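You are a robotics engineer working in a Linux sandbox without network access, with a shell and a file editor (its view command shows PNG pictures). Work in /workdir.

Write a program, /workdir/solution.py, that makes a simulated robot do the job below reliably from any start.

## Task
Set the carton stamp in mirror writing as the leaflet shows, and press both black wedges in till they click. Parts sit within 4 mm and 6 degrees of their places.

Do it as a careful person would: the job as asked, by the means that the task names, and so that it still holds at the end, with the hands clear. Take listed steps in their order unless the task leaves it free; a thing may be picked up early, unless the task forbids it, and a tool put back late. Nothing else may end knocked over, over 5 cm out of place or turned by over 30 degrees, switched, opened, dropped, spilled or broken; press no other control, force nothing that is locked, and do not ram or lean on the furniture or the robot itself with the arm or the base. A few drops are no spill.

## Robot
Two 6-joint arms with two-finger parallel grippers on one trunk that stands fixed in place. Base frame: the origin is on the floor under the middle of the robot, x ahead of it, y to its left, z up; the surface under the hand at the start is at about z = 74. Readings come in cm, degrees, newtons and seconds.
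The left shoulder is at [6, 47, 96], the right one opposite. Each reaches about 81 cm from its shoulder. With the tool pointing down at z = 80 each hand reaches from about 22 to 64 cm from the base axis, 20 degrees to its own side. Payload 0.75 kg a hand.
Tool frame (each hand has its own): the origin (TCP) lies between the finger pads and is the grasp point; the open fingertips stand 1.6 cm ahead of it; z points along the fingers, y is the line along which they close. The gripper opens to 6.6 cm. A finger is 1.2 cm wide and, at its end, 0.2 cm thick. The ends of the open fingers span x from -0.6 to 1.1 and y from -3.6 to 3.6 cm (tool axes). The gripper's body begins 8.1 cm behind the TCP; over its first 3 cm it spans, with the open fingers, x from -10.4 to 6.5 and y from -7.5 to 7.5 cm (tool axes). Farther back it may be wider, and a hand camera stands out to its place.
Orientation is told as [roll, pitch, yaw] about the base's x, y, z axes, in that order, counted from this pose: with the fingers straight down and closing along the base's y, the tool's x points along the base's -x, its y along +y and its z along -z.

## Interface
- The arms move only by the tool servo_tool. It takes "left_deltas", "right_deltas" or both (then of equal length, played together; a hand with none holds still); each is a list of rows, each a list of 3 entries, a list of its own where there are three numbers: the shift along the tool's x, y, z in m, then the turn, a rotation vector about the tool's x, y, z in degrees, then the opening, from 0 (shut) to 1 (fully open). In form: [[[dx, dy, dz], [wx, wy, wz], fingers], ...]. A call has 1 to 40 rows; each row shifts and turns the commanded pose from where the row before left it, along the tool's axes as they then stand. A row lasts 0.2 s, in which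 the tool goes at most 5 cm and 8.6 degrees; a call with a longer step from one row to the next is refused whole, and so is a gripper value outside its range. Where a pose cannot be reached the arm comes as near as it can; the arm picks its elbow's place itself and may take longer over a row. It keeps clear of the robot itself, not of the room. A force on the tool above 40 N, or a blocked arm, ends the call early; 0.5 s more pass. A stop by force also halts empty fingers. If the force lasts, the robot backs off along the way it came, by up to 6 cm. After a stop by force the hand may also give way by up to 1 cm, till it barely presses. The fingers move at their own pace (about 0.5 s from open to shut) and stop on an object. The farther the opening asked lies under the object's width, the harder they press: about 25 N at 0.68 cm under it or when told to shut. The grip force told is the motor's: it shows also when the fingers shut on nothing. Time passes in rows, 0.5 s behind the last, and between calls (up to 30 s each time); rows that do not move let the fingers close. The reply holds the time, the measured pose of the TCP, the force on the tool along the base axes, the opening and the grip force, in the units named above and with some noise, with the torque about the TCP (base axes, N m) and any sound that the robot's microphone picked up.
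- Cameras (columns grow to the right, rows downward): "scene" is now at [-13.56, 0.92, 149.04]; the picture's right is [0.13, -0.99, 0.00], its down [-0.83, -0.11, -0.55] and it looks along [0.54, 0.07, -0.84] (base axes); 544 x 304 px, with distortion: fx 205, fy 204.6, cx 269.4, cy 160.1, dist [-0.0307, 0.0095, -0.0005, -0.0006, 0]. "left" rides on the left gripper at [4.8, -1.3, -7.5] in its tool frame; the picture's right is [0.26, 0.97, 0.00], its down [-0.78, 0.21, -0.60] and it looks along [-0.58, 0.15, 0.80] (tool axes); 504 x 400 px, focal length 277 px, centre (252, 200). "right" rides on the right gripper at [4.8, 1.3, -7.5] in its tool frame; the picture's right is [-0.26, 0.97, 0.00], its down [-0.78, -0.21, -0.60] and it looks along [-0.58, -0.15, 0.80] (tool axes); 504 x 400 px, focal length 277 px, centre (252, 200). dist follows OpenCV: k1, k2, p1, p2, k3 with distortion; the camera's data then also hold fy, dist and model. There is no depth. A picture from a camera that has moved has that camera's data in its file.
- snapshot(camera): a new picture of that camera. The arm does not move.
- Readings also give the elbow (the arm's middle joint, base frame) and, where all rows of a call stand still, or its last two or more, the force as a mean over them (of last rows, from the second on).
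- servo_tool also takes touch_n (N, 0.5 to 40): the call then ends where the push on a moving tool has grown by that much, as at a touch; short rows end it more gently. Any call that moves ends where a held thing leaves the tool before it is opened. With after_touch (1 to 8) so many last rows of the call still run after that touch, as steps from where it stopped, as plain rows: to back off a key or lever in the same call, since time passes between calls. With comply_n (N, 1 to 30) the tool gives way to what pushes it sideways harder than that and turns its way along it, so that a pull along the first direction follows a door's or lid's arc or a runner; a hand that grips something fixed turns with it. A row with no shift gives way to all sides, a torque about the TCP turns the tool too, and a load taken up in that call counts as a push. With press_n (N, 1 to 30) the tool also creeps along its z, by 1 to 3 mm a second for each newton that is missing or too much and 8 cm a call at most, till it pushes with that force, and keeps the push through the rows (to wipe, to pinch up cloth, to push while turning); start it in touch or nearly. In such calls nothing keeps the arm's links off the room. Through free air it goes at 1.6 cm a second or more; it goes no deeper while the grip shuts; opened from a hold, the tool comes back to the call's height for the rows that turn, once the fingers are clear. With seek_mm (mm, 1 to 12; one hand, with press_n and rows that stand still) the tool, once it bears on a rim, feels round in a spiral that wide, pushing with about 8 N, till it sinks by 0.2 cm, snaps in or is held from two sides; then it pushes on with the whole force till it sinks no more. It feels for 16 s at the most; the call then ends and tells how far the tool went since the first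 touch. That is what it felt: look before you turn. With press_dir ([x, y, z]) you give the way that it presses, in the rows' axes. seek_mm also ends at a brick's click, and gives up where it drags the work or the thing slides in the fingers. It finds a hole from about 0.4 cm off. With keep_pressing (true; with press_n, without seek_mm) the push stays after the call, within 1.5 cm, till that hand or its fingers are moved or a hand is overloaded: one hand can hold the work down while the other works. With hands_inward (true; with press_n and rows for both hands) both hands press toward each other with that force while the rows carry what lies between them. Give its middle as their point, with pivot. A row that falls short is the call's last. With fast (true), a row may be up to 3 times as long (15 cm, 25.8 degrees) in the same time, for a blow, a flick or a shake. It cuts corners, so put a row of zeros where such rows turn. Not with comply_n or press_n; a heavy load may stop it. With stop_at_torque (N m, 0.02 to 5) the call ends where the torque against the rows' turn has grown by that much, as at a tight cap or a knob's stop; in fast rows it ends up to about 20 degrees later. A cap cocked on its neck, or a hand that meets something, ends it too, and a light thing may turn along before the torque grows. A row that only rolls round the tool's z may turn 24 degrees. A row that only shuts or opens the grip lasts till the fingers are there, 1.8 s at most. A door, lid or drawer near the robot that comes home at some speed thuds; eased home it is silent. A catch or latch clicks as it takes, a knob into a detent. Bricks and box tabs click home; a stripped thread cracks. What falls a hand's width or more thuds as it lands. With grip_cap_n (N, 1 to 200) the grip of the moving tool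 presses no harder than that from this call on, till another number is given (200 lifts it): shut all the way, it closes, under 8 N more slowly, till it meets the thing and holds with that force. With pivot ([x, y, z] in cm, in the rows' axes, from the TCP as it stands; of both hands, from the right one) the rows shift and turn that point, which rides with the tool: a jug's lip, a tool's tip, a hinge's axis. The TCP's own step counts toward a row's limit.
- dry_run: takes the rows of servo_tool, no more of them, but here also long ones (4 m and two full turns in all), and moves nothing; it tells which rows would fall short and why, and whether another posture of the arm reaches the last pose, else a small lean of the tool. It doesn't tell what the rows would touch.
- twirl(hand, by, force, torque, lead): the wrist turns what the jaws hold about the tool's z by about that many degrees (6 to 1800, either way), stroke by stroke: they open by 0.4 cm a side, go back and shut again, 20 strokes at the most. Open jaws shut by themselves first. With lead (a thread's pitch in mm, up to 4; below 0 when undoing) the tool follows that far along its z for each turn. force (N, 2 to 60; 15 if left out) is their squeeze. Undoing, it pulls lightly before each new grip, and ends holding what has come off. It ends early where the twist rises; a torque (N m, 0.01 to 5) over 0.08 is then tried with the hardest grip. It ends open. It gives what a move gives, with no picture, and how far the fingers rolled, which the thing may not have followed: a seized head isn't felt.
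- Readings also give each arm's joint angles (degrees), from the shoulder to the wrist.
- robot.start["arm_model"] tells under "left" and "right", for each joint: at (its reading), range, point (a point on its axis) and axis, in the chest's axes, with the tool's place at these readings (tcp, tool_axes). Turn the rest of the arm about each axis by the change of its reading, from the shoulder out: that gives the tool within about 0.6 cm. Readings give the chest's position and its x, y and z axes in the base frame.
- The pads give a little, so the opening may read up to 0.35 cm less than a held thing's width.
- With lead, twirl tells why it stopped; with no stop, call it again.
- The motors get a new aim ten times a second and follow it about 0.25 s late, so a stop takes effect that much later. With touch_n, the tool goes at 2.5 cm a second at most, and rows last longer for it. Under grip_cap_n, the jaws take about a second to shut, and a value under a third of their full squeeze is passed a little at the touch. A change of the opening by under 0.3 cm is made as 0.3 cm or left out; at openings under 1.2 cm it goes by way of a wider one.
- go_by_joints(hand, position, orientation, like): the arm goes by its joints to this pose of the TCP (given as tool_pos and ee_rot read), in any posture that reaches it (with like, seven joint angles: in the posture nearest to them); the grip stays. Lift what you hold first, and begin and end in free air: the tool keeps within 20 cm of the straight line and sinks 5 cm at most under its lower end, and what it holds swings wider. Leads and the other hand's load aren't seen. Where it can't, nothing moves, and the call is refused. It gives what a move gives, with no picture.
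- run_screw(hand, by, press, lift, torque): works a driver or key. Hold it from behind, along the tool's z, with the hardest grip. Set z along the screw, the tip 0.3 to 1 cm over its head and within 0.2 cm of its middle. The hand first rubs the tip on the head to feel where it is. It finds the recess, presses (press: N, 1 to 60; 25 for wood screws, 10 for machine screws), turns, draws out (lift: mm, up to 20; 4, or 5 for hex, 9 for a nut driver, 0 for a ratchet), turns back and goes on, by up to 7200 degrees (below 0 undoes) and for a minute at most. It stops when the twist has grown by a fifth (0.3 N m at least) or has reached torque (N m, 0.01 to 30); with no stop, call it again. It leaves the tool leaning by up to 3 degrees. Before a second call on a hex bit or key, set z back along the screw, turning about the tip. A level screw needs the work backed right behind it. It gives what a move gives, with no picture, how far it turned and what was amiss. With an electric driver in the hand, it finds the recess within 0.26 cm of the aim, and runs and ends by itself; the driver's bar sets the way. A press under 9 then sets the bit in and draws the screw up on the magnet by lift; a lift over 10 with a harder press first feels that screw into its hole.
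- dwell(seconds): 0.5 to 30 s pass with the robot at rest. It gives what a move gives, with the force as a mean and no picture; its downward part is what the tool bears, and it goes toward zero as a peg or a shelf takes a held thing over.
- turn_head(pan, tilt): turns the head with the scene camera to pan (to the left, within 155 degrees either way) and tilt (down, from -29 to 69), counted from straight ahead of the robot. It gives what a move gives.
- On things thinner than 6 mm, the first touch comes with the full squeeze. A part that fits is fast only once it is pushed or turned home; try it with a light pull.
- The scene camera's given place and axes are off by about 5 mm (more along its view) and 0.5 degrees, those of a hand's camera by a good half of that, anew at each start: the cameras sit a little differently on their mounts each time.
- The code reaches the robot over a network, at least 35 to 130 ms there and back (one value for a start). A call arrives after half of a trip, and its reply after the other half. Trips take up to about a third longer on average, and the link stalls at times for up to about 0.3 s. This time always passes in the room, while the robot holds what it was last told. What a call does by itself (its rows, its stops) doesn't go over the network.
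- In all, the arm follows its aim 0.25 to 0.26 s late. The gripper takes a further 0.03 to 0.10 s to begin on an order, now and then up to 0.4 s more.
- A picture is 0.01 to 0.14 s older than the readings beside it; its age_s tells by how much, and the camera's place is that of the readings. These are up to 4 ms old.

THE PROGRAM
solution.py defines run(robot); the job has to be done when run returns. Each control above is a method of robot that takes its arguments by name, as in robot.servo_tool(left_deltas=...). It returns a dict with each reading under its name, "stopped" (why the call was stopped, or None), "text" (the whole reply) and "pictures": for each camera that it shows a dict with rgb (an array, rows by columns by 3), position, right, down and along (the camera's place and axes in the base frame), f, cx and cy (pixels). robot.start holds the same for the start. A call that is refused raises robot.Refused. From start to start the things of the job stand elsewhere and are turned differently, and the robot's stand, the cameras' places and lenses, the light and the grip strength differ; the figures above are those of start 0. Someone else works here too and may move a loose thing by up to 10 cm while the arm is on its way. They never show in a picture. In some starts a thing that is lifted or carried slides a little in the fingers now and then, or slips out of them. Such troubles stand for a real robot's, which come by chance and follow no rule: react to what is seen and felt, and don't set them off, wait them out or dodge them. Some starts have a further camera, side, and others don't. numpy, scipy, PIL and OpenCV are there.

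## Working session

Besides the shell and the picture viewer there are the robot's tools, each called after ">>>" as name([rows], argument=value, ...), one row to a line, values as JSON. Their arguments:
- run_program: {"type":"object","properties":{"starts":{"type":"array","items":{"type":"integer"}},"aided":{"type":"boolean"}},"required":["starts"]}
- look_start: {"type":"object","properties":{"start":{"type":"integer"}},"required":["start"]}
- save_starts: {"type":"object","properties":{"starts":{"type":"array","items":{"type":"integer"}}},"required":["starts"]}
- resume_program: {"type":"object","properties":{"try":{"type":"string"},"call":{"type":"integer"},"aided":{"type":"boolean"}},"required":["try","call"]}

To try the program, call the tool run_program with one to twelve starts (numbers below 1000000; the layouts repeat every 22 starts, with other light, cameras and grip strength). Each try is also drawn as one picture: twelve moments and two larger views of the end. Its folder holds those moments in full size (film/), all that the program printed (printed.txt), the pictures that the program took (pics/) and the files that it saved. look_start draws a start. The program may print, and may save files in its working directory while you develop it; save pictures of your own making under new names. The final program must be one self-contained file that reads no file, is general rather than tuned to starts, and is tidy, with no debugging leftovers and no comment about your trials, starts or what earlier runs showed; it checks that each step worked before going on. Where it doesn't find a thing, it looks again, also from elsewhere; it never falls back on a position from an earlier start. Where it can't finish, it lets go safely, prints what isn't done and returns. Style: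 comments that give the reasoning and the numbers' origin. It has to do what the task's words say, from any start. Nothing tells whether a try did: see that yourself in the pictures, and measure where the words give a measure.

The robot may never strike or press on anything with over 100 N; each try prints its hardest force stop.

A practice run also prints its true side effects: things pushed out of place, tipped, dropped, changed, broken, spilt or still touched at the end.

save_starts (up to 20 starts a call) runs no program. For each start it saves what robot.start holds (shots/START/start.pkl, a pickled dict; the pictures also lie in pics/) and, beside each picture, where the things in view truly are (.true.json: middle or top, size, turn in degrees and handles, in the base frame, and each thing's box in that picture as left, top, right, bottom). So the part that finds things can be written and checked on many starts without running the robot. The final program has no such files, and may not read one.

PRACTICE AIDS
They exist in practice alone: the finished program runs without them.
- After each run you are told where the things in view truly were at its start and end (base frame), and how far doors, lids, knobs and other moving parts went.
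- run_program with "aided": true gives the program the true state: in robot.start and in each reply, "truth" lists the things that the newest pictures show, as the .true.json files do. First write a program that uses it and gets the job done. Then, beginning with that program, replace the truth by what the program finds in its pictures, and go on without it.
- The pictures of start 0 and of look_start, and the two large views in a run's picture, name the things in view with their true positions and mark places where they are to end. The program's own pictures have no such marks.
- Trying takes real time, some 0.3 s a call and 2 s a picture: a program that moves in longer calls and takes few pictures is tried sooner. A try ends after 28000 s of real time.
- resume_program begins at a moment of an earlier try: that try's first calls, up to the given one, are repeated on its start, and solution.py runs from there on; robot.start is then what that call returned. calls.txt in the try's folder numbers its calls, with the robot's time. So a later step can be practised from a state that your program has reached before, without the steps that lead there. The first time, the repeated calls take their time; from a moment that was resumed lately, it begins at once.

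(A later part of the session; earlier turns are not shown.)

```bash
cd /workdir; cat src/e_plan.py src/f_arm.py
```

```text
# ---------------------------------------------------------------------------------------------
# Planning. Poses of a hand are rated by how near they come to the joints' ends and to a height
# map of the table; a part that cannot go straight into the chase is set down and taken anew.
# ---------------------------------------------------------------------------------------------
FULL_GAP = 6.6
ROOM = 2.0  # by how much the jaws are wider than the part that they come for

# Joint ranges with a margin for friction and error; the wrist's bend also keeps clear of zero,
# where its two rolls line up. Within SOFT of an end, a pose starts to cost.
JOINT_LOW = np.array([-120, -60, 21, -165, 10, -168])
JOINT_HIGH = np.array([120, 68.3, 160, 165, 121, 168])
SOFT = np.array([10, 6, 10, 40, 18, 25])
SPARE = np.array([40, 1.7, 8, 8, 4, 6])  # how much of the margin a correction may use up

# Corners of the gripper's rail, of the hand camera, of the housing opposite it and of the wrist.
BODY = np.array([(x, y, -8.1) for x in (-3.5, 3.5) for y in (-7.5, -3.7, 0, 3.7, 7.5)]
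                + [(x, y, z) for x, z in ((6.7, -7.8), (-10.5, -9.5), (-11.5, -11.6), (-7.5, -9))
                   for y in (-2.4, 0, 2.4)]
                + [(x, y, -20) for x in (-4, 4) for y in (-4, 4)])


def finger_points(gap):
    return np.array([corner for side in (-1, 1) for depth in (0, 0.6, 1.2, 2, 3, 4.5, 6)
                     for corner in finger_corners(gap, side, depth, 0.82 + 0.25 * depth,
                                                  -0.13 - 0.35 * depth, 0, 0.32 + 0.45 * depth)])


def leaning(azimuth, lean):
    """The tool leaning from straight down toward an azimuth, with its camera on the upper side."""
    return turn(Z, azimuth) @ turn(Y, -np.asarray(lean)) @ turn(Z, 180) @ FINGERS_DOWN


def raised(pose, height):
    return shift(0, 0, height) @ pose


def strain(joints):
    room = np.nan_to_num(np.minimum(joints - JOINT_LOW, JOINT_HIGH - joints), nan=-1) / SOFT
    return np.where(room.min(-1) < 0, np.inf, np.sum(np.clip(1 - room, 0, 1)**2, -1))


class Heights:
    """How high things stand over each cell of the table, as it is and grown by 1 cm."""

    CELL, CORNER = 0.2, np.array([-10, -90])

    def __init__(self, world, without=None, filled=False):
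        self.exact = np.full((550, 900), TABLE_TOP, np.float32)
        # The robot's platform, and the leaflet that leans back behind the chase.
        self.draw(box((-10, -90, 0), (19.5, 90, 0)), 84)
        middle = 0 if world.chase is None else world.chase.place[Y]
        for x in np.arange(72.5, 86):
            self.draw(box((x, middle - 21, 0), (100, middle + 21, 0)), TABLE_TOP + 2.2 * (x - 71.5))
        if world.chase is not None:
            pose = world.chase.pose
            self.draw(carry(pose, world.chase.shape.corners), pose[Z, 3] + CHASE_TOP)
            for x in ROW_X:
                self.draw(carry(pose, box((x - 1.9, -ROW_END + 0.1, 0), (x + 1.9, ROW_END - 0.1, 0))),
                          pose[Z, 3] + CHASE_FLOOR + filled * SHAPES["wedge"].size[Z])
        parts = [carry(part.pose, box(-part.shape.size / 2, part.shape.size / 2))
                 for part in world.rows[0] + world.rows[1] + world.loose if part is not without]
        for corners in sorted(parts, key=lambda corners: corners[:, Z].max()):
            self.draw(corners, corners[:, Z].max())
        self.grown = cv2.dilate(self.exact, cv2.getStructuringElement(cv2.MORPH_ELLIPSE, (11, 11)))

    def cells(self, points):
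        return np.clip((points[..., :2] - self.CORNER) / self.CELL + 0.5, 0, [549, 899]).astype(int)

    def draw(self, corners, height):
        hull = cv2.convexHull(self.cells(corners)[:, ::-1].astype(np.int32))
        cv2.fillConvexPoly(self.exact, hull, float(height))

    def clearance(self, poses, points, grown=True):
        """The least height of the points, carried by each pose, over what lies under them."""
        points = carry(poses, points)
        cells = self.cells(points)
        under = (self.grown if grown else self.exact)[cells[..., X], cells[..., Y]]
        return np.min(points[..., Z] - under, -1)


def rate(world, hand, tools, heights, gap):
    """A cost for each tool pose: inf where the arm cannot go, or where the hand would touch."""
    cost = np.full(tools.shape[:-2], np.inf)
    down = tools[..., Z, Z] < -0.4
    cost[down] = strain(world.joints(hand, tools[down]))
    good = np.isfinite(cost)
    body = heights.clearance(tools[good], BODY)
    fingers = heights.clearance(tools[good], finger_points(gap), grown=False)
    crowded = heights.clearance(tools[good], finger_points(gap)) < 0
    cost[good] += np.where((body < 0.9) | (fingers < 0.1), np.inf,
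                           np.clip(2.5 - body, 0, 2)**2 / 2 + 0.5 * crowded)
    return cost


def grasps(kind):
    """All grips of a part, as tool poses in the part's frame, and the width that each one spans.

    The jaws close along one of its axes, and come from any side in steps of 5 degrees. The
    fingertips go to its middle: that is level with the rim when a block stands in its channel.
    Across a wedge they stay higher, to clear the block beside it.
    """
    axis, azimuth, lean = grid([X, Y, Z], [0, 180], np.arange(-180, 180, 5))
    closing = np.array([turn(Z, 90), turn(Z, 0), turn(X, 90)])[axis]
    height = 0.7 * (axis == X) if kind == "wedge" else np.full(len(axis), -0.1)
    return (shift(0, 0, height) @ closing @ leaning(azimuth, lean) @ shift(*-FINGERTIP),
            SHAPES[kind].size[axis])


def rate_grasps(world, hand, kind, poses, heights, wanted=True, room=ROOM):
    """Costs (pose, grasp) of taking a part from these poses, or of setting it down there."""
    tools, widths = grasps(kind)
    cost = np.full((len(poses), len(tools)), np.inf)
    for width in np.unique(widths):
        columns = np.flatnonzero((widths == width) & wanted)
        # The fingers have to come from above, with the jaws about level.
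        rows, kept = np.nonzero((poses[:, Z, :3] @ tools[columns, :3, Z].T < -0.5)
                                & (np.abs(poses[:, Z, :3] @ tools[columns, :3, Y].T) < 0.6))
        placed = poses[rows] @ tools[columns[kept]]
        # The camera sees best from straight above, where a lean of 35 degrees puts it.
        sidelong = np.degrees(np.arccos(np.clip(placed[:, Z, :3] @ [0.57, 0, -0.82], -1, 1)))
        cost[rows, columns[kept]] = rate(world, hand, placed, heights, width + room) + sidelong / 80
    return cost


def loading_poses(world, kind, row):
    """Poses of a part standing in the free left end of its channel, and their costs.

    Tipping it toward the left shoulder lengthens the reach. That is harmless, as it turns in the
    plane of the channel and falls level when let go.
    """
    size = SHAPES[kind].size
    if kind == "wedge":
        places, tips = [ROW_END - 1.2], [0, 2, 4]
    else:
        # Each finger needs room beside the block: 0.9 cm at the wall, and 1.5 cm at the taller
        # block on its right. More room at the wall lets the push that follows begin lower.
        last = world.rows[row][-1] if world.rows[row] else None
        face = -ROW_END if last is None else world.left_face(last)
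        places = [y for y in ROW_END - size[X] / 2 - np.array([2.7, 2.1, 1.5, 0.9])
                  if y - size[X] / 2 - face > 1.8] or [ROW_END - size[X] / 2 - 0.9]
        tips = [0, 3, 6, 9, 12]
    y, tip, half = grid(places, tips, [0, 180] if kind in EITHER_WAY_ROUND else [0])
    height = CHASE_FLOOR + size[Z] / 2 + size[X] / 2 * np.sin(np.radians(tip))
    return (shift(ROW_X[row], y, height + (0.7 if kind == "wedge" else 0)) @ turn(X, -tip)
            @ turn(Z, half - 90), tip / 12 + (y - min(places)) / 4)


def rate_loading(world, tools, heights):
    """Costs of tool poses over the chase: jaws along the row, with the camera looking down."""
    cost = np.full(tools.shape[:-2], np.inf)
    local = inverse(world.chase.pose) @ tools
    lean = np.degrees(np.arctan2(local[..., X, Z], -local[..., Z, Z]))
    good = (local[..., Y, Y] < -0.9) & (lean > 15) & (lean < 48)
    body = heights.clearance(tools[good], BODY)
    cost[good] = (2 * strain(world.joints("left", tools[good])) + np.abs(lean[good] - 32) / 15
                  + np.where(body < 0.9, np.inf, np.clip(2.5 - body, 0, 2)**2 / 2))
    return cost


def free_spots(heights, count):
    """Places on the table with nothing near, in the region that both hands reach well."""
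    x, y = grid(np.arange(26, 50, 1.0), np.arange(-24, 45, 1.0))
    room = cv2.distanceTransform((heights.exact <= TABLE_TOP).astype(np.uint8), cv2.DIST_L2, 5)
    room = room[tuple(heights.cells(np.c_[x, y]).T)] * heights.CELL
    cost = np.clip(7 - room, 0, 7)**2 / 6 + np.hypot((x - 36) / 20, (y - 10) / 40)
    spots = []
    for k in np.argsort(cost):
        if room[k] > 3.6 and all(np.hypot(x[k] - a, y[k] - b) > 4 for a, b, _ in spots):
            spots.append((x[k], y[k], cost[k]))
    return np.array(spots[:count])


def table_poses(kind, heights, faces=range(6)):
    """Poses in which a part may be set down, and their costs."""
    spots, ways = free_spots(heights, 20), resting_ways(kind)
    spot, angle, face = grid(range(len(spots)), np.arange(0, 360, 15), faces)
    return (shift(spots[spot, 0], spots[spot, 1], TABLE_TOP) @ turn(Z, angle) @ ways[face],
            spots[spot, 2] + 2.0 * (ways[face, Z, Z] < -0.5))


class Move:
    """A part's next move: the hand, its pose for the grip, and where the part is then to go."""

    def __init__(self, cost, part, hand, grip, width, askew, room, goal):
        self.cost, self.part, self.hand, self.width, self.room = cost, part, hand, width, room
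        self.grip = grip  # the tool in the part's frame, once the jaws have squared the part
        self.askew = askew  # how the tool is displaced about the part's middle before they have
        self.goal = goal  # a pose on the table, or None for the chase

    def tool(self):
        middle = shift(*self.part.place)
        return middle @ self.askew @ inverse(middle) @ self.part.pose @ self.grip


def rate_taking(world, part, heights):
    """Costs (hand, manner, grasp) of taking a part from where it lies, and the manners.

    The first manner is square and with the jaws wide. At the end of the reach they may be turned
    or tipped a little, and between other things they may open less or stay higher.
    """
    manners = [(spin, tip, 0, ROOM) for spin in (0, -10, 10, -20, 20) for tip in (0, 8)]
    manners += [(0, 0, 0, 0.9), (0, 0, 0.55, ROOM), (0, 0, 0.55, 0.9)]
    spin, tip, rise, room = np.array(manners).T
    middle, costs, askew = shift(*part.place), [], []
    for hand in SIDE:
        toward = bearing(hand, part.place)
        askew.append(shift(0, 0, rise) @ turn(Z, toward) @ turn(Y, -tip) @ turn(Z, spin - toward))
        poses = middle @ askew[-1] @ inverse(middle) @ part.pose
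        costs.append(np.where(room[:, None] == ROOM,
                              rate_grasps(world, hand, part.kind, poses, heights),
                              rate_grasps(world, hand, part.kind, poses, heights, room=0.9)))
    extra = np.abs(spin) / 7 + tip / 5 + 3 * rise + 2 * (ROOM - room)
    return np.array(costs) + extra[:, None], np.array(askew), room


def plan(world, part, row, straight_in=True):
    """The first move of the cheapest chain of grips that ends with the part in its channel."""
    heights = Heights(world, part)
    tools, widths = grasps(part.kind)
    here, askew, room = rate_taking(world, part, heights)
    # value is the cost that is still to come once a hand has the part in a certain grip.
    seats, seat_cost = loading_poses(world, part.kind, row)
    value = np.full((2, len(tools)), np.inf)
    value[0] = np.min(rate_loading(world, (world.chase.pose @ seats)[:, None] @ tools, heights)
                      + seat_cost[:, None], 0)
    total, goals = np.full(here.shape, np.inf), None
    if straight_in:
        total[:, 0] = here[:, 0] + value
    poses, pose_cost = table_poses(part.kind, heights)
    for _ in range(4):
        if total.min() < (3.5 if goals is None else np.inf):
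            break
        # One more regrasp: the best table poses for the grips so far, and the grips that lead
        # to those poses.
        onward = pose_cost + np.min([rate_grasps(world, hand, part.kind, poses, heights,
                                                 np.isfinite(value[k])) + value[k]
                                     for k, hand in enumerate(SIDE)], (0, 2))
        best = np.flatnonzero(np.isfinite(onward))
        best = best[np.random.default_rng(0).permutation(len(best))[:700]]
        if len(best) == 0:
            break
        setting = np.array([rate_grasps(world, hand, part.kind, poses[best], heights)
                            + onward[best, None] for hand in SIDE]) + 1.0
        value = setting.min(1)
        if total.min() < (here + value[:, None]).min():
            break
        total, goals = here + value[:, None], poses[best][setting.argmin(1)]
    if not np.isfinite(total.min()):
        return None
    k, manner, grasp = np.unravel_index(np.argmin(total), total.shape)
    return Move(total.min(), part, list(SIDE)[k], tools[grasp], widths[grasp], askew[k, manner],
                room[manner], None if goals is None else goals[k, grasp])


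# ---------------------------------------------------------------------------------------------
# An arm. Its joints are soft and stick, so each one is aimed ahead of where it is to stop, and
# the aim is taken back once it is there, lest it creep on.
# ---------------------------------------------------------------------------------------------
PARKED = np.array([5.0, -15, 125, 0, 70, 0])  # before its own shoulder, 22 cm over the table
MOST_ROWS = 40

# N m per radian of shoulder, elbow and wrist, from the force read while leaning on a stop. The
# other joints bear no load in a press that leans straight away from the shoulder.
STIFFNESS = np.array([np.inf, 255, 400, np.inf, 168, np.inf])


class Upset(Exception):
    """A move did not go as planned; things have to be looked at anew."""


def play(joints):
    """Middle and half width of the band by which an aim may lead a joint without moving it.

    The numbers come from driving each joint to and fro. The shoulder's grow with its load.
    """
    load = np.sin(np.radians(joints[..., 1:2] + ELBOW_KINK))
    return ([0, -0.58, -0.3, 0, 0, 0] + load * [0, -1.26, 0, 0, 0, 0],
            [0.14, 0.77, 0.42, 0.19, 0.23, 0.15] + load * [0, 0.65, 0, 0, 0, 0])


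def apart(one, other):
    """The distance and the angle between two poses."""
    step = inverse(one) @ other
    cosine = (np.trace(step[..., :3, :3], axis1=-2, axis2=-1) - 1) / 2
    return np.linalg.norm(step[..., :3, 3], axis=-1), np.degrees(np.arccos(np.clip(cosine, -1, 1)))


class Arm:
    def __init__(self, robot, hand, world):
        self.robot, self.hand, self.world = robot, hand, world
        picture = robot.start["pictures"][hand]
        self.told_mount = inverse(tool_reading(robot.start, hand)) @ camera_pose(picture)
        self.mount, self.mounts = self.told_mount, []
        self.table = table_colour(picture["rgb"])
        self.read(robot.start)
        self.aim = self.joints  # the joint angles of the commanded pose
        self.opening = 1.0
        self.in_hand = None  # the held part's pose in the tool frame
        self.clicks = 0
        # For each pixel, how many pixels away the open fingers and the picture's border are.
        view = View(picture, self.mount, self.table)
        self.focal, self.centre = view.focal, view.centre
        free = np.pad(np.ones(np.array(view.colours.shape) - 2, np.uint8), 1)
        for hull in finger_hulls(FULL_GAP):
            view.fill(free, hull, 0, 2)
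        self.free = cv2.distanceTransform(free, cv2.DIST_L2, 5)

    def read(self, reply):
        # The pose is read more finely than the joint angles.
        self.joints = backward(self.hand, tool_reading(reply, self.hand))
        self.gap = reply[self.hand + "_finger_gap"]

    def tool(self):
        return self.world.tool(self.hand, self.joints)

    def send(self, aims, fast=False):
        """Plays a row for each aim, or several where one would be too long. Returns the reply."""
        aims = np.vstack([self.aim, aims])
        distance, angle = apart(forward(self.hand, aims[:-1]), forward(self.hand, aims[1:]))
        counts = (np.maximum(distance / 4.7, angle / 8.2) / (3 if fast else 1)).astype(int) + 1
        aims = np.vstack([np.linspace(a, b, n + 1)[1:] for a, b, n in zip(aims, aims[1:], counts)])
        for first in range(0, len(aims), MOST_ROWS):
            chunk = np.vstack([self.aim, aims[first:first + MOST_ROWS]])
            poses = forward(self.hand, chunk)
            steps = [between(a, b) for a, b in zip(poses, poses[1:])]
            rows = [[(step[:3] / 100).tolist(), step[3:].tolist(), self.opening] for step in steps]
            reply = self.robot.servo_tool(**{self.hand + "_deltas": rows}, fast=fast)
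            self.read(reply)
            self.aim = chunk[-1]
            self.clicks += any(word in str(reply.get("heard")) for word in ("click", "snap"))
            if reply["stopped"]:
                self.aim = self.joints  # a stop makes the measured pose the commanded one
                raise Upset(reply["stopped"])
        # No part is as thin as 0.9 cm.
        if self.in_hand is not None and self.gap < 0.9:
            raise Upset("the part has slipped out")
        return reply

    def paced(self, path, pace):
        """Stops along a dense path of joint readings, at most pace cm apart, easing in and out."""
        distance, angle = apart(forward(self.hand, path[:-1]), forward(self.hand, path[1:]))
        # A row may turn 3 degrees for each cm of the pace, and 7 in any case.
        angle = np.maximum(angle, 0.8 * np.abs(np.diff(path, axis=0)).max(1))
        effort = np.r_[0, np.cumsum(np.maximum(distance / pace, angle / max(7, 3 * pace)) + 1e-9)]
        time = np.linspace(0, 1, int(np.ceil(1.25 * effort[-1])) + 1)[1:]
        done = np.interp(time, [0, 0.15, 0.85, 1], [0, 0.065, 0.935, 1]) * effort[-1]
        return np.stack([np.interp(done, effort, angles) for angles in path.T], 1)

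    def follow(self, stops, free=True, fast=False):
        """Goes through these joint readings, one in each row. free: nothing is touched."""
        sense, aims = np.zeros(6), []
        for before, after in zip(np.vstack([self.joints, stops]), stops):
            sense = np.clip(sense + (after - before) / 0.04, -1, 1)
            middle, half = play(after)
            aims.append(after + middle + half * sense)
        # The robot leaves errors of up to 0.5 degrees in its aims till a longer step makes it
        # solve them anew; a twitch of the last joint is such a step, and moves nothing else.
        sense[5] = 1 if sense[5] >= 0 else -1
        last = stops[-1] + middle + half * sense
        self.send(aims + [last - [0, 0, 0, 0, 0, 1.3 * sense[5]], last, stops[-1] + middle], fast)
        if free:
            # A miss beyond the usual scatter shows that the commanded pose is not as reckoned.
            miss = (np.abs(sense) == 1) * (self.joints - stops[-1])
            self.aim = self.aim + miss - 0.75 * np.clip(miss, -0.4, 0.4)

    def glide(self, tools, pace=1.2, free=True):
        """Takes the tool through these poses in straight lines."""
        corners = [self.tool()] + list(tools)
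        poses = np.array([a @ nudge(share * between(a, b)) for a, b in zip(corners, corners[1:])
                          for share in np.linspace(0.1, 1, 10)])
        path = self.world.joints(self.hand, poses)
        if not np.all((path > JOINT_LOW - SPARE) & (path < JOINT_HIGH + SPARE)):
            raise Upset("out of reach")
        self.follow(self.paced(np.vstack([self.joints, path]), pace), free)

    def rise(self, height):
        """Goes straight up or, where the joints do not allow that, raises the shoulder."""
        joints = self.world.joints(self.hand, raised(self.tool(), height))
        if not np.abs(joints - self.joints).max() < 25:
            joints = self.joints - [0, height, 0, 0, 0, 0]
        self.follow(self.paced(np.linspace(self.joints, joints, 10), 1.5))

    def trim(self, tool, tolerance):
        """Corrects the pose till it is within tolerance, or as near as four tries bring it."""
        for _ in range(4):
            distance, angle = apart(self.tool(), tool)
            if distance > 0.9:
                raise Upset("something is in the way")
            if angle < 0.8 and np.all(np.abs(self.tool()[:3, 3] - tool[:3, 3]) < tolerance):
                break
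            self.follow(self.world.joints(self.hand, tool)[None])

    def travel(self, joints, gap=None):
        """Goes to these readings by its joints, with the shoulder raised to clear all things."""
        if not np.all((joints > JOINT_LOW - SPARE) & (joints < JOINT_HIGH + SPARE)):
            raise Upset("out of reach")
        if gap is not None:
            self.opening = gap / FULL_GAP
        points = np.vstack([BODY, finger_points(FULL_GAP)])
        if self.in_hand is not None:
            points = np.vstack([points, carry(self.in_hand, self.world.held.shape.corners)])
        heights = Heights(self.world)
        # A part that is not known yet may stand anywhere.
        heights.grown = np.maximum(heights.grown, TABLE_TOP + 3.2)
        for lift in np.arange(0, 40, 1.5)[:, None] * [0, -1, 0, 0, 0, 0]:
            crossing = np.linspace(self.joints, joints, 60) + lift
            if heights.clearance(self.world.tool(self.hand, crossing), points).min() > 2:
                break
        stops = self.paced(crossing, 6 if self.in_hand is None else 5)
        if lift.any():
            stops = np.vstack([self.paced(np.linspace(self.joints, crossing[0]), 2.5), stops,
                               self.paced(np.linspace(crossing[-1], joints), 2.5)])
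        self.follow(stops, fast=True)

    def park(self):
        if np.abs(self.joints - PARKED).max() > 5:
            self.travel(PARKED, FULL_GAP)

    def grip(self, gap):
        self.opening = min(gap / FULL_GAP, 1.0)
        self.send([self.aim])

    def press(self, forces):
        """Presses straight down with the fingertips, harder and harder, till something clicks.

        The arm is six times as stiff toward its shoulder as downward, so a command straight down
        would push askew. Each joint is led by its share of the load instead, and what the force
        reading then shows amiss is taken off.
        """
        tips = carry(forward(self.hand, self.joints + np.vstack([np.zeros(6), 0.01 * np.eye(6)])),
                     FINGERTIP[None])[:, 0]
        levers = (tips[1:] - tips[0]) / 100 / np.radians(0.01)
        give = np.degrees(levers / STIFFNESS[:, None])
        rest, asked, felt, clicks = self.aim, np.zeros(3), np.zeros(3), self.clicks
        for force in forces:
            wanted = np.array([0, 0, force])
            reply = self.send([self.aim - give @ (wanted - asked + 0.6 * (asked - felt))] * 4)
            asked, felt = wanted, np.array(reply[self.hand + "_wrist_force"])
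            if self.clicks > clicks:
                break
        self.send(np.linspace(self.aim, rest, 4)[1:])

    def look(self):
        """Takes a picture into the world's model. Returns the parts that it shows."""
        world, held = self.world, self.world.held
        picture = self.robot.snapshot(camera=self.hand)["pictures"][self.hand]
        self.joints = backward(self.hand, camera_pose(picture) @ inverse(self.told_mount))
        if held is None and self.gap > FULL_GAP - 0.1 and len(self.mounts) < 5:
            mount, quality = true_mount(picture, self.told_mount, self.gap, self.table)
            if quality > 0.7:
                self.mounts.append(mount)
                self.mount = np.median(self.mounts, 0)
        world.arm_moved(self.hand, self.joints)
        tool = self.tool()
        if held is not None:
            held.pose = tool @ self.in_hand
        view = View(picture, tool @ self.mount, self.table)
        for hull in finger_hulls(self.gap):
            view.fill(view.colours, carry(tool, hull), HIDDEN, 2)
        seen = world.take_in(view, self.hand, self.joints, self.mount)
        if held is not None:
            self.in_hand = inverse(self.tool()) @ held.pose
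        return seen
```

```bash
cd /workdir; cat src/g_job.py; cat build.py dev_tail.py
```

```text
# ---------------------------------------------------------------------------------------------
# The job. There is no room for fingers between seated blocks, so the left hand sets each block
# into the free left end of its channel and pushes it along toward the yellow bar. Every step is
# chosen from what was last seen, so a mishap only leads to some more steps.
# ---------------------------------------------------------------------------------------------
CELLS = np.stack(grid(np.arange(23, 78, 2.0), np.arange(-54, 55, 2.0), [TABLE_TOP + 1.2]), 1)
PATIENCE = 24  # steps without another part coming home; a wedge takes about 7


class Stuck(Exception):
    """The job cannot be finished."""


def around(place, radius):
    """Weights for the table's cells, highest near a place."""
    return 1 / (1 + (np.linalg.norm(CELLS[:, :2] - place[:2], axis=1) / radius)**4)


def hovering(tool):
    """A pose drawn back from a grip, from which the camera sees the whole part."""
    return raised(tool @ shift(0, 0, -2), 2.2)


class Job:
    def __init__(self, robot):
        self.world = World()
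        self.arms = {hand: Arm(robot, hand, self.world) for hand in SIDE}
        self.arm = self.arms["left"]  # the one at work
        self.awkward = []  # parts that the filled chase would put out of reach

    def use(self, hand):
        """Sets an arm to work, once the other one is out of its way."""
        for self.arm in sorted(self.arms.values(), key=lambda arm: arm.hand == hand):
            if self.arm.hand != hand:
                self.arm.park()
        return self.arm

    # ----- Looking -----

    def in_sight(self, arm, cameras):
        """For each camera pose, the cells on which a part would show whole and near enough."""
        local = carry(inverse(cameras), CELLS)
        pixels = local[..., :2] / np.maximum(local[..., 2:], 0.3) * arm.focal + arm.centre
        column, row = np.moveaxis(np.clip(pixels, 0, np.array(arm.free.shape[::-1]) - 1), -1, 0)
        # A part reaches some 3 cm from its middle.
        return ((arm.free[row.astype(int), column.astype(int)] * local[..., Z] > 3 * arm.focal)
                & (np.linalg.norm(local, axis=-1) < FAR - 6))

    def view_most(self, weights, hands, levels):
        """Looks from where most of the weighted cells show. Returns those that did."""
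        heights, options = Heights(self.world), []
        x, y, z, lean, spin = grid(np.arange(32, 70, 6), np.arange(-48, 49, 6), levels,
                                   [20, 35, 50], [-30, 0, 30])
        places = np.c_[x, y, TABLE_TOP + z]
        for hand in hands:
            arm = self.arms[hand]
            tools = shift(*places.T) @ leaning(bearing(hand, places) + spin, lean)
            tools = tools[(rate(self.world, hand, tools, heights, FULL_GAP) < 0.1)
                          & (heights.clearance(tools, finger_points(FULL_GAP)) > 4)]
            # Changing arms takes time, and looking again from the same place tells nothing new.
            score = (self.in_sight(arm, tools @ arm.mount) @ weights * (1 + (arm is self.arm))
                     * np.clip(apart(arm.tool(), tools)[0] / 10, 0, 1))
            options.append((score.max(), hand, tools[np.argmax(score)]))
        _, hand, tool = max(options, key=lambda option: option[0])
        arm = self.use(hand)
        arm.travel(self.world.joints(hand, tool), FULL_GAP)
        arm.look()
        return self.in_sight(arm, arm.tool() @ arm.mount)

    def search(self, found, weights, most, levels=(16, 23)):
        """Looks over the table, the weightiest cells first, till found() or for most views."""
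        for _ in range(most):
            if found():
                break
            weights = weights * (1 - 0.9 * self.view_most(weights, SIDE, levels))
        return found()

    def survey(self):
        world = self.world
        if not self.search(lambda: world.chase is not None, around(np.array([54, 0]), 12), 8):
            raise Stuck("the chase was not found")
        weights = np.ones(len(CELLS))
        for hand in sorted(SIDE, key=lambda hand: hand != self.arm.hand):
            # Each arm begins by setting its errors right on the chase.
            if hand not in world.last_joints:
                weights *= 1 - 0.9 * self.view_most(around(world.chase.place, 12), [hand], [16])
        self.search(world.all_known, weights * (1 - 0.9 * around(world.chase.place, 10)), 12)
        for part in world.loose:
            if world.over_chase(part.place, 14):
                now, later = (rate_taking(world, part, Heights(world, part, filled))[0].min()
                              for filled in (False, True))
                if later > now + 3:
                    self.awkward.append(part)

    def inspect(self, part):
        """Looks at a block's sign or along a wedge's chamfers, from near by. True if it shows."""
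        heights = Heights(self.world)
        azimuth, lean = grid(np.arange(0, 360, 10), np.arange(-10, 66, 5))
        tools = shift(*part.place) @ leaning(azimuth, lean) @ shift(3, 0, -7)
        sight = tools[:, :3, :3] @ [-0.47, 0, 0.88]
        if part.kind == "wedge":
            cost = 4 * np.abs(np.abs(sight @ part.pose[:3, Y]) - 0.7)
        else:
            cost = 4 * (1 + sight @ part.pose[:3, Z])
        cost += 10 * np.clip(0.65 + sight[:, Z], 0, 1)  # the table is to be behind it
        for earlier in part.sights:
            cost += 10 * np.clip(sight @ earlier - 0.85, 0, 1)
        cost[heights.clearance(tools, finger_points(FULL_GAP)) < 1.5] = np.inf
        cost = cost + [rate(self.world, hand, tools, heights, FULL_GAP)
                       + 0.3 * (hand != self.arm.hand) for hand in SIDE]
        k, best = np.unravel_index(np.argmin(cost), cost.shape)
        part.sights.append(sight[best])
        if not np.isfinite(cost.min()):
            return False
        arm = self.use(list(SIDE)[k])
        arm.travel(self.world.joints(arm.hand, tools[best]), FULL_GAP)
        return part in arm.look()

    def find(self, kind):
        """The loose parts of a kind, after a search for any that has gone or is not known."""
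        world = self.world

        def known():
            return [part for part in world.loose if part.kind == kind]

        if world.lost:
            self.search(world.all_known, sum(around(place, 9) for place in world.lost), 6, (9, 16))
            world.lost.clear()
        for most, levels in ((8, (16, 23)), (20, (9, 16))):
            # A block that was misread from afar shows as one too many of another kind.
            for part in list(world.loose):
                if not known() and world.count(part.kind) > 0 and part in world.loose:
                    self.inspect(part)
            if self.search(known, np.ones(len(CELLS)), most, levels):
                return known()
        raise Stuck(f"no loose '{kind}' was found")

    # ----- Handling -----

    def pick(self, move):
        """Takes a part up. False if a close look shows that it does not lie as planned."""
        world, part = self.world, move.part
        arm, kind, planned = self.use(move.hand), part.kind, part.pose
        arm.travel(world.joints(arm.hand, hovering(move.tool())), FULL_GAP)
        if part not in arm.look():
            if part in world.loose and not self.inspect(part):
                world.forget(part)
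            return False
        if part.doubtful:
            self.inspect(part)
            return False
        if kind in EITHER_WAY_ROUND and part.pose[:3, Y] @ planned[:3, Y] < 0:
            part.pose = part.pose @ turn(Z, 180)
        distance, angle = apart(planned, part.pose)
        if part.kind != kind or distance > 2 or angle > 15:
            return False
        tool = move.tool()
        arm.opening = min((move.width + move.room) / FULL_GAP, 1.0)
        arm.glide([hovering(tool), tool @ shift(0, 0, -0.8), tool])
        arm.trim(tool, 0.2)
        arm.grip(0)
        # The pads give by up to 0.35 cm, and a sign's relief may not count.
        if not -0.55 < arm.gap - move.width < 0.2:
            arm.grip(move.width + move.room)
            raise Upset("the jaws have not met the part as planned")
        world.loose.remove(part)
        # The jaws square and centre the part, and leave it where it is along their faces.
        world.held, arm.in_hand = part, inverse(move.grip)
        arm.in_hand[[X, Z], 3] = (inverse(arm.tool()) @ part.pose)[[X, Z], 3]
        arm.rise(3)
        return True

    def let_go(self, room):
        part, self.world.held, self.arm.in_hand = self.world.held, None, None
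        self.arm.grip(self.arm.gap + room)
        return part

    def set_down(self, goal):
        """Stands the held part on the table."""
        world, arm = self.world, self.arm
        arm.travel(world.joints(arm.hand, raised(goal @ inverse(arm.in_hand), 2.5)))
        arm.look()
        tool = goal @ inverse(arm.in_hand)
        arm.glide([raised(tool, 1.5), raised(tool, -0.1)], free=False)
        part = self.let_go(1.6)
        part.pose, part.sights, part.lead = goal, [], min(part.lead, 1.2)
        world.loose.append(part)
        if part in self.awkward:
            self.awkward.remove(part)
        arm.rise(3.5)

    def put_aside(self):
        """Sets the held part down wherever the hand can, however it has come to hold it."""
        world, arm = self.world, self.arm
        heights = Heights(world)
        poses, cost = table_poses(world.held.kind, heights)
        tools = poses @ inverse(arm.in_hand)
        cost += rate(world, arm.hand, tools, heights, arm.gap + 1.6) + 20 * np.abs(tools[:, Z, Y])
        if not np.isfinite(cost.min()):
            raise Upset("no place for the part")
        self.set_down(poses[np.argmin(cost)])

    def load(self, row):
        """Sets the held part into its channel, aiming anew if it has slid or lands on the rim."""
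        world, arm, part = self.world, self.arm, self.world.held
        seats, seat_cost = loading_poses(world, part.kind, row)

        def tool(height):
            return raised(world.chase.pose @ seat @ inverse(arm.in_hand), height)

        for attempt in range(5):
            cost = seat_cost + rate_loading(world, world.chase.pose @ seats @ inverse(arm.in_hand),
                                            Heights(world))
            if not np.isfinite(cost.min()):
                break
            seat = seats[np.argmin(cost)]
            if attempt == 0:
                arm.travel(world.joints(arm.hand, tool(2.7)))
            else:
                arm.glide([tool(2.7)])
            arm.look()
            distance, angle = apart(arm.tool(), tool(2.7))
            if distance > 0.8 or angle > 4:
                continue
            # The channel is 0.1 cm wider than a block, and its rim has a chamfer of 0.15 cm.
            arm.glide([tool(2.3), tool(1.55)])
            arm.trim(tool(1.55), [0.08, 0.2, 0.3])
            arm.glide([tool(-0.1)], pace=0.5, free=False)
            arm.look()
            local = world.in_chase(part)
            if local[Z, 3] < seat[Z, 3] + 0.35 and apart(local, seat)[1] < 7:
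                world.rows[row].append(self.let_go(0.8))
                world.settle(part, row, local[Y, 3])
                arm.rise(2.4)
                return
            arm.rise(2)
        raise Upset("the part does not go into the channel")

    def push(self, row, goal):
        """Pushes the row along with the left fingertip, till its last block ends at goal.

        The open hand is rolled so that the other finger passes over the letters. The tip dips
        into the channel, as a narrow block would tip over if it were pushed high up.
        """
        world, arm = self.world, self.use("left")
        start = world.left_face(world.rows[row][-1]) + 0.35
        y = np.linspace(start, min(goal, start), 12)
        z = CHASE_FLOOR + np.clip(1.2 - 0.8 * (ROW_END - 0.45 - y), 0.45, 1.2)
        lean, roll = grid(np.arange(15, 41, 2.5), np.arange(22, 36, 2))
        tools = (world.chase.pose @ shift(ROW_X[row], y, z) @ turn(X, -roll[:, None])
                 @ leaning(0, lean[:, None]) @ shift(0.13, FULL_GAP / 2, -FINGERTIP[Z]))
        room = Heights(world).clearance(tools, BODY).min(1)
        cost = (strain(world.joints("left", tools)).max(1) + np.abs(lean - 28) / 30
                + np.abs(roll - 25) / 20 + np.clip(2.5 - room, 0, 2.5)**2)
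        tools = tools[np.argmin(cost)]
        if apart(arm.tool(), tools[0])[0] > 8:
            arm.travel(world.joints("left", raised(tools[0], 2.5)), FULL_GAP)
        arm.opening = 1.0
        arm.glide([raised(tools[0], 2.2), tools[0]], pace=2)
        arm.glide(tools[1:], pace=0.8, free=False)
        for part in world.rows[row][::-1]:
            goal = min(goal, world.left_face(part)) - part.shape.size[X]
            world.settle(part, row, goal + 0.1 + part.shape.size[X] / 2)
        back = shift(*0.5 * world.chase.pose[:3, Y]) @ tools[-1]
        arm.glide([back, raised(back, 4)], pace=2)

    def block_home(self, row):
        world, part = self.world, self.world.rows[row][-1]
        # The left hand does not reach to the yellow bar, so a row's first blocks go only as far
        # as its fourth one's place, and push each other home.
        kinds = ORDER[row][:max(4, len(world.rows[row]))]
        goal = sum(SHAPES[kind].size[X] for kind in kinds) - ROW_END
        self.push(row, goal - 0.1)
        if part in self.arm.look() or self.inspect(part):
            part.home = world.left_face(part) < goal + (0.2 if len(kinds) == 7 else 0.5)
        else:
            world.forget(part)

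    def wedge_home(self, row):
        """Presses a wedge in with the shut fingertips, as upright as the arm can bear on it."""
        world, arm, part = self.world, self.use("left"), self.world.rows[row][-1]
        lean, spin = grid(np.arange(0, 50, 2.0), [90, 180, 270])

        def tools():
            top = part.place + [0, 0, part.shape.top + 0.1]
            turned = leaning(bearing("left", top), lean) @ turn(Z, spin)
            # The lowest edge of the fingers' ends, 0.3 to 0.5 cm off their middle, is to touch.
            edge = FINGERTIP - 0.4 * turned[:, Z, :3] * [1, 1, 0] / np.sin(np.radians(lean + 1))[:, None]
            return shift(*top) @ turned @ shift(*-edge.T)

        # Under load the shoulder's aim runs 6 degrees ahead, and must stay within its range.
        best = np.argmin(rate(world, "left", tools(), Heights(world, part), 0) + lean / 10
                         + np.clip(np.nan_to_num(world.joints("left", tools())[:, 1]) - 57, 0, 20))
        arm.travel(world.joints("left", raised(tools()[best], 3)), FULL_GAP)
        if part not in arm.look():
            world.forget(part)
            return
        clicks = arm.clicks
        try:
            arm.grip(0)
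            arm.glide([raised(tools()[best], 1), tools()[best]])
            arm.trim(tools()[best], 0.2)
            # Push fits take 6 to 30 N.
            arm.press([8, 15, 20, 24, 28, 31])
        finally:
            part.home = arm.clicks > clicks
        arm.rise(3)

    # ----- The order of things -----

    def advance(self, row):
        """Takes the next step toward filling a row."""
        world = self.world
        if world.held is not None:
            return self.put_aside()
        if world.rows[row] and not world.rows[row][-1].home:
            last = world.rows[row][-1]
            return self.wedge_home(row) if last.kind == "wedge" else self.block_home(row)
        kind = ORDER[row][len(world.rows[row])]
        parts = self.find(kind)
        fallen = [part for part in world.loose if world.over_chase(part.place, 0)]
        if len(fallen) == 1 and fallen[0].kind == kind and world.stands_in(fallen[0], row):
            world.loose.remove(fallen[0])
            return world.rows[row].append(fallen[0])
        first = fallen or [part for part in self.awkward if part in world.loose]
        moves = [plan(world, part, row, part.kind == kind and len(fallen) < 2)
                 for part in first[:1] or parts]
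        moves = [move for move in moves if move is not None]
        if not moves:
            raise Stuck(f"no grip was found for the '{(first or parts)[0].kind}'")
        move = min(moves, key=lambda move: move.cost)
        if move.part.kind == "wedge" and move.part.doubtful:
            self.inspect(move.part)
        elif self.pick(move):
            if move.goal is None:
                self.load(row)
            else:
                self.set_down(move.goal)

    def recover(self):
        """Draws the hand back after an upset, and notes where a part has slipped out."""
        world, arm = self.world, self.arm
        for _ in range(2):
            try:
                if world.held is not None:
                    arm.grip(0)
                arm.rise(4)
                return
            except Upset:
                if world.held is not None and arm.gap < 0.9:
                    world.lost.append(arm.tool()[:3, 3])
                    world.held = arm.in_hand = None

    def do(self):
        self.survey()
        for row, parts in enumerate(self.world.rows):
            steps = np.zeros(len(ORDER[row]) + 1, int)
            while (count := sum(part.home for part in parts)) < len(ORDER[row]):
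                steps[count] += 1
                if steps[count] > PATIENCE:
                    raise Stuck(f"the '{ORDER[row][count]}' would not come home")
                try:
                    self.advance(row)
                except Upset:
                    self.recover()

    def withdraw(self):
        for self.arm in self.arms.values():
            self.arm.park()


def run(robot):
    job = Job(robot)
    try:
        job.do()
    except Stuck as trouble:
        print("Not done:", trouble)
    job.withdraw()
import sys, glob, pickle, zlib, base64
# build.py final | dev [extra.py] [run_dir call]
src=''.join(open(f).read() for f in sorted(glob.glob('/workdir/src/?_*.py')))
a=sys.argv[1:]
if a[0]!='final':
    tail=open('/workdir/dev_tail.py').read(); extra=''
    if len(a)>1 and a[1]!='-': extra=open(a[1]).read()
    if len(a)>2:
        L=pickle.loads(zlib.decompress(open(a[2]+'/log.pkl','rb').read())); n=int(a[3])
        m=[m for m in L['marks'] if m[0]==n][0]; enc=lambda b:base64.b64encode(zlib.compress(b)).decode()
        extra+=f"\nRESUME=({n},'{enc(m[2])}','{enc(pickle.dumps(L['free']))}')\n"; print('resume at',m[:2])
    src+=tail.replace('#EXTRA',extra)
open('/workdir/solution.py','w').write(src); compile(src,'s','exec')


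# ======================= DEV ONLY =======================
import sys, types, pickle, time, traceback, base64, zlib
_m = types.ModuleType('sol'); sys.modules['sol'] = _m
for _c in (Thing, World, Arm, Job, Move, View):
    _c.__module__ = 'sol'; setattr(_m, _c.__name__, _c)
def _gs(self): return {k: (None if k == 'robot' else (True if k == 'view' and v is not None else v)) for k, v in self.__dict__.items() if k != 'free'}
Arm.__getstate__ = _gs
np.set_printoptions(precision=2, suppress=True, linewidth=200)
LOG = dict(calls=[], looks=[], marks=[], follows=[], lines=[])
class Rec:
    def __init__(self, robot, n=0): self.r, self.start, self.Refused, self.n, self.truth, self.t = robot, robot.start, robot.Refused, n, None, 0
    def __getattr__(self, name):
        def call(**kw):
            r = getattr(self.r, name)(**kw); self.n += 1
            self.t = r.get('t', self.t)
            d = {k: v for k, v in r.items() if k != 'pictures'}
            if name == 'snapshot':
                d['pic'] = {k: v for k, v in r['pictures'][kw['camera']].items() if k != 'rgb'}; self.truth = r.get('truth')
            else: self.truth = d.pop('truth', self.truth)
            LOG['calls'].append((self.n, name, {k: (len(v) if 'deltas' in k else v) for k, v in kw.items()}, d))
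            if name != 'snapshot':
                if r['stopped']: say('   STOP', r['stopped'])
                for l in r['text'].split('\n'):
                    if not l.startswith(('left_', 'right_', 't:', 'chest', 'head', 'left joints', 'right joints', 'stopped')): say('   TEXT', l[:200])
            r.pop('truth', None)
            return r
        return call
def say(*a):
    LOG['lines'].append(f"{REC.n:4d} " + ' '.join(str(x) for x in a))
def tname(n): return {'arrow block':'arrow','goblet block':'goblet','locking wedge':'wedge','stamp chase':'chase'}.get(n) or (n.split()[1].upper() if n.startswith('letter') else n)
def _wrap(cls, name, before=None, after=None):
    f = getattr(cls, name)
    def g(self, *a, **k):
        c = before(self, *a, **k) if before else None
        r = f(self, *a, **k)
        if after: after(self, c, r, *a, **k)
        return r
    setattr(cls, name, g)
def _lb(self): return pickle.dumps(self), time.process_time()
def _la(self, c, r):
    W = self.world; errs = []
    for t in ([W.chase] if W.chase else []) + list(r):
        T = [x for x in (REC.truth or []) if tname(x['name']) == t.kind]
        if T:
            x = min(T, key=lambda x: np.linalg.norm(x['centre'] - t.place)); d = t.place - x['centre']
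            if t.kind == 'wedge' and t is not W.held and t in W.loose:
                errs.append(f"[lead {t.lead:.1f} tilt {x['tilt']} z{t.pose[2, 2]:.0f} dyaw {(heading(t.pose, Y) - 90 - x['yaw'] + 180) % 360 - 180:.0f}]")
            if np.linalg.norm(d) > (0.3 if t is W.held else 0.5 if t is W.chase else 1.0): errs.append(f"{t.kind}{'*' if t is W.held else ''}{d.round(1)}")
    LOG['looks'].append(dict(n=REC.n, hand=self.hand, before=c[0], after=pickle.dumps(self), truth=REC.truth))
    say('  look', self.hand[0], ' '.join(t.kind[:2] for t in r), '|', *errs, f"{time.process_time() - c[1]:.1f}s" if time.process_time() - c[1] > 1.5 else '')
_wrap(Arm, 'look', _lb, _la)
def _fb(self, path, *a, **k): return self.joints.copy(), self.aim.copy()
def _fa(self, c, r, path, free=True, fast=False):
    path = np.atleast_2d(path)
    LOG['follows'].append(dict(n=REC.n, hand=self.hand, q0=c[0], aim0=c[1], path=path[-12:], q=self.joints.copy(), aim=self.aim.copy(), free=free, fast=fast, ok=True, held=self.in_hand is not None))
_wrap(Arm, 'follow', _fb, _fa)
Upset.__init__ = lambda s, m: (say('   UPSET', m), Exception.__init__(s, m))[1]
_wrap(World, 'forget', lambda s, p: say('   FORGET', p.kind, p.place))
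_wrap(Arm, 'trim', lambda s, *a: REC.n, lambda s, c, r, tool, tol: say('   trim', REC.n - c, s.tool()[:3, 3] - tool[:3, 3]) if REC.n - c > 1 else None)
_wrap(Arm, 'grip', None, lambda s, c, r, gap: say('   grip', s.gap) if gap == 0 else None)
def _mark(name):
    def b(self, *a, **k):
        LOG['marks'].append((REC.n, name, pickle.dumps(self)))
        desc = []
        for x in a:
            if isinstance(x, Move): desc.append(f"{x.part.kind} {x.part.place.round(1)} {x.hand} w{x.width} cost {x.cost:.1f} q{self.world.joints(x.hand, x.tool()).round()} goal {None if x.goal is None else x.goal[:3, 3].round(1)}")
            elif isinstance(x, Thing): desc.append(f"{x.kind} {x.place.round(1)} sure {x.lead:.1f}")
            elif isinstance(x, (str, int, float)): desc.append(x if not isinstance(x, float) else round(x, 2))
        say(name.upper(), *desc)
    _wrap(Job, name, b, lambda s, c, r, *a, **k: say(' ', name, '->', r) if r is False else None)
for _n in 'survey inspect pick set_down load block_home wedge_home recover put_aside'.split():
    if hasattr(Job, _n): _mark(_n)
_wrap(Job, 'advance', lambda s, row: LOG['marks'].append((REC.n, 'advance', pickle.dumps(s))))
def dev_main(job):
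    if RESUME: job.survey = lambda: None
    try: job.do()
    finally: job.withdraw()
Job.__getstate__ = lambda s: {k: v for k, v in s.__dict__.items() if k != 'survey'}
RESUME = None
#EXTRA
def run(robot):
    global REC
    REC = Rec(robot, RESUME[0] if RESUME else 0); t0 = time.process_time()
    try:
        if RESUME:
            job = pickle.loads(zlib.decompress(base64.b64decode(RESUME[1])))
            for arm in job.arms.values():
                arm.robot = REC; arm.free = pickle.loads(zlib.decompress(base64.b64decode(RESUME[2])))[arm.hand].astype(np.float32)
        else: job = Job(REC)
        LOG['free'] = {h: a.free.round().astype(np.uint8) for h, a in job.arms.items()}
        dev_main(job)
    except Stuck as e:
        say('STUCK', e); print('Not done:', e)
    except Exception:
        say(traceback.format_exc()); print(traceback.format_exc()[-700:])
    print('calls', REC.n, 'looks', len(LOG['looks']), 't', REC.t, 'cpu', round(time.process_time() - t0))
    open('log.txt', 'w').write('\n'.join(LOG['lines']) + '\n'); open('log.pkl', 'wb').write(zlib.compress(pickle.dumps(LOG)))
```

```bash
cd /workdir; cat ol.py dv.py an7.py sub.py t7.py; ls runs shots
```

```text
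# offline helpers
import sys, types, pickle, zlib, glob, time, json
for f in sorted(glob.glob('/workdir/src/?_*.py')): exec(compile('\n'*0+open(f).read(),f,'exec'))
_m = types.ModuleType('sol'); sys.modules['sol'] = _m
for _c in (Thing, World, Arm, Job, Move, View): setattr(_m, _c.__name__, _c)
np.set_printoptions(precision=2,suppress=True,linewidth=190)
def tname(n): return {'arrow block':'arrow','goblet block':'goblet','locking wedge':'wedge','stamp chase':'chase'}.get(n) or (n.split()[1].upper() if n.startswith('letter') else n)
class Run:
    def __init__(s,name):
        s.dir=name if '/' in name else glob.glob(f'/workdir/runs/{name}*')[0]
        s.L=pickle.loads(zlib.decompress(open(s.dir+'/log.pkl','rb').read()))
        s.calls={c[0]:c for c in s.L['calls']}; s.looks={l['n']:l for l in s.L['looks']}
        pics=sorted((f for f in glob.glob(s.dir+'/pics/*.png') if '/000_' not in f),key=lambda f:int(f.split('/')[-1].split('_')[0])); s.pics=dict(zip(sorted(s.looks)[::-1],pics[::-1]))
    def picture(s,n):
        h=s.looks[n]['hand']; return dict(s.calls[n][3]['pic'],rgb=cv2.imread(s.pics[n])[...,::-1].copy())
    def after(s,n):
        a=pickle.loads(s.looks[n]['after']); tool=a.tool(); a.view=View(s.picture(n),tool@a.mount,a.table)
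        for hull in finger_hulls(a.gap): a.view.fill(a.view.colours,carry(tool,hull),HIDDEN,2)
        return a
    def before(s,n):
        a=pickle.loads(s.looks[n]['before']); p=s.picture(n)
        a.robot=types.SimpleNamespace(snapshot=lambda camera:{'pictures':{camera:p}})
        f=a.world.take_in; a.world.take_in=lambda view,*r:(setattr(a,'view',view),f(view,*r))[1]; return a
    def job(s,n): return pickle.loads([m for m in s.L['marks'] if m[0]==n][-1][2])
PAL=np.array([(0,110,110),(230,190,120),(255,0,0),(140,140,140),(20,20,60),(255,255,255)],np.uint8)
def draw(a,label='',k=2,classes=False):
    view=a.view; im=cv2.resize(PAL[view.colours] if classes else (255*(view.rgb/255)**0.75).astype('u1'),None,fx=k,fy=k,interpolation=cv2.INTER_CUBIC)
    for t in a.world.things():
        P=t.shape.outline(carry(inverse(t.pose),view.eye[None])[0])[0]
        if t.kind=='chase': P=np.vstack([P,CHASE_MARKS[0]])
        for u in (view.pixels(carry(t.pose,P))+.5)*k:
            if 0<=u[0]<im.shape[1] and 0<=u[1]<im.shape[0]: im[int(u[1]),int(u[0])]=(255,0,255) if t.kind=='chase' else (0,255,0) if t.kind=='wedge' else (255,255,255) if not classes else (0,0,255)
    im=im[::-1,::-1].copy(); cv2.putText(im,str(label),(3,14),0,0.5,(255,255,0),1); return im
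def show(n,ims,c=3):
    ims=list(ims); c=min(c,len(ims)); ims+=[ims[0]*0]*(-len(ims)%c); cv2.imwrite(f'/workdir/v/{n}.png',np.vstack([np.hstack(ims[i:i+c]) for i in range(0,len(ims),c)])[...,::-1])
# dv.py run scale cols call[c]...
exec(open('/workdir/ol.py').read())
R=Run(sys.argv[1]); show('a',[draw(R.after(int(n.rstrip('c'))),n,float(sys.argv[2]),n.endswith('c')) for n in sys.argv[4:]],int(sys.argv[3]))
exec(open('/workdir/ol.py').read())
import os
def layout(s):
    T={(t['name'],tuple(t['centre'])):t for f in ('left','right','scene','side') for t in (json.load(open(f'shots/{s}/pics/000_{f}.true.json'))['things'] if os.path.exists(f'shots/{s}/pics/000_{f}.true.json') else [])}
    W=World()
    for t in T.values():
        k=tname(t['name']); x,y,z=t['centre']
        if k=='chase': W.chase=Thing(k,None); W.place_chase(x,y,0)
        else: W.loose.append(Thing(k,shift(x,y,74)@turn(Z,t['yaw'])@resting_ways(k)[int(k=='wedge')]))
    if W.chase is None:
        P=np.array([p.place for p in W.loose]); y=max((-5,0,5),key=lambda y:min(3.5,np.max([abs(P[:,0]-54)-6.9,abs(P[:,1]-y)-11.6],0).min())-y*1e-3)
        W.chase=Thing('chase',None); W.place_chase(54,y,0); print('?',end='')
    return W
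def desc(m):
    T=m.tool(); sk=between(np.eye(4),m.askew)
    return f"{m.hand[0]}"+(f"~{sk[5]:.0f}/{np.hypot(*sk[3:5]):.0f}" if abs(sk[3:]).max()>1 else '')+('^' if sk[2]>.1 else '')+('n' if m.room<2 else '')+(f"({m.cost:.0f})" if m.cost>7 else '')
if __name__=='__main__':
  for s in map(int,sys.argv[1:]):
    W=layout(s); t0=time.time(); out=[]; n=0
    for p in list(W.loose):
        if W.over_chase(p.place,14):
            now,later=(rate_taking(W,p,Heights(W,p,f))[0].min() for f in (0,1))
            if later>now+3:
                m=plan(W,p,0,False); out.append(f'<{p.kind}{p.place[:2].round()}{desc(m) if m else "X"}>'); n+=1
                if m: p.pose=m.goal
    for row,kinds in enumerate(ORDER):
        for k in kinds:
            o=''
            for it in range(5):
                c=[p for p in W.loose if p.kind==k]
                ms=[m for m in (plan(W,p,row) for p in c) if m]
                if not ms:
                    o+='X'+str([p.place[:2].round().tolist() for p in c]); 
                    if not c: W.loose.append(Thing(k,shift(30,0,75))); c=W.loose[-1:]
                    p=c[0]; break
                m=min(ms,key=lambda m:m.cost); p=m.part; n+=1; o+=desc(m)
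                if m.goal is None: break
                p.pose=m.goal
            W.loose.remove(p); y=-10+sum(q.shape.size[0] for q in W.rows[row])+p.shape.size[0]/2
            W.settle(p,row,y); W.rows[row].append(p)
            if o not in('l','rl','ll'): out.append(k[:2]+':'+o)
    print(s,'y',W.chase.place[1],n,'%.0fs'%(time.time()-t0),*out,flush=True)
def sub(f,*pairs):
    s=open('/workdir/src/'+f).read()
    for a,b in zip(pairs[::2],pairs[1::2]):
        assert s.count(a)>=1,(f,a)
        s=s.replace(a,b)
    open('/workdir/src/'+f,'w').write(s)
def between(f,start,end,new):
    s=open('/workdir/src/'+f).read(); i=s.index(start); j=s.index(end,i+1) if end else len(s)
    open('/workdir/src/'+f,'w').write(s[:i]+new+s[j:])
# re-run looks offline:  t7.py run scale cols calls...
exec(open('/workdir/ol.py').read())
R=Run(sys.argv[1]); ims=[]
for a_ in sys.argv[4:]:
    n=int(a_.rstrip('c')); a=R.before(n); t0=time.time(); ih=a.in_hand; seen=a.look(); W=a.world
    print(n,[t.kind for t in seen],'%.1fs'%(time.time()-t0),'' if ih is None else between(ih,a.in_hand))
    ims.append(draw(a,n,float(sys.argv[2]),a_.endswith('c')))
show('a',ims,int(sys.argv[3]))
runs:
002_start1
003_start0
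004_start0
005_start0
006_start7
007_start1
007_start2
007_start3
008_start2
009_start0
010_start0
011_start0
012_start0

shots:
0
1
10
11
12
13
14
15
16
17
18
19
2
3
4
5
6
7
8
9
```

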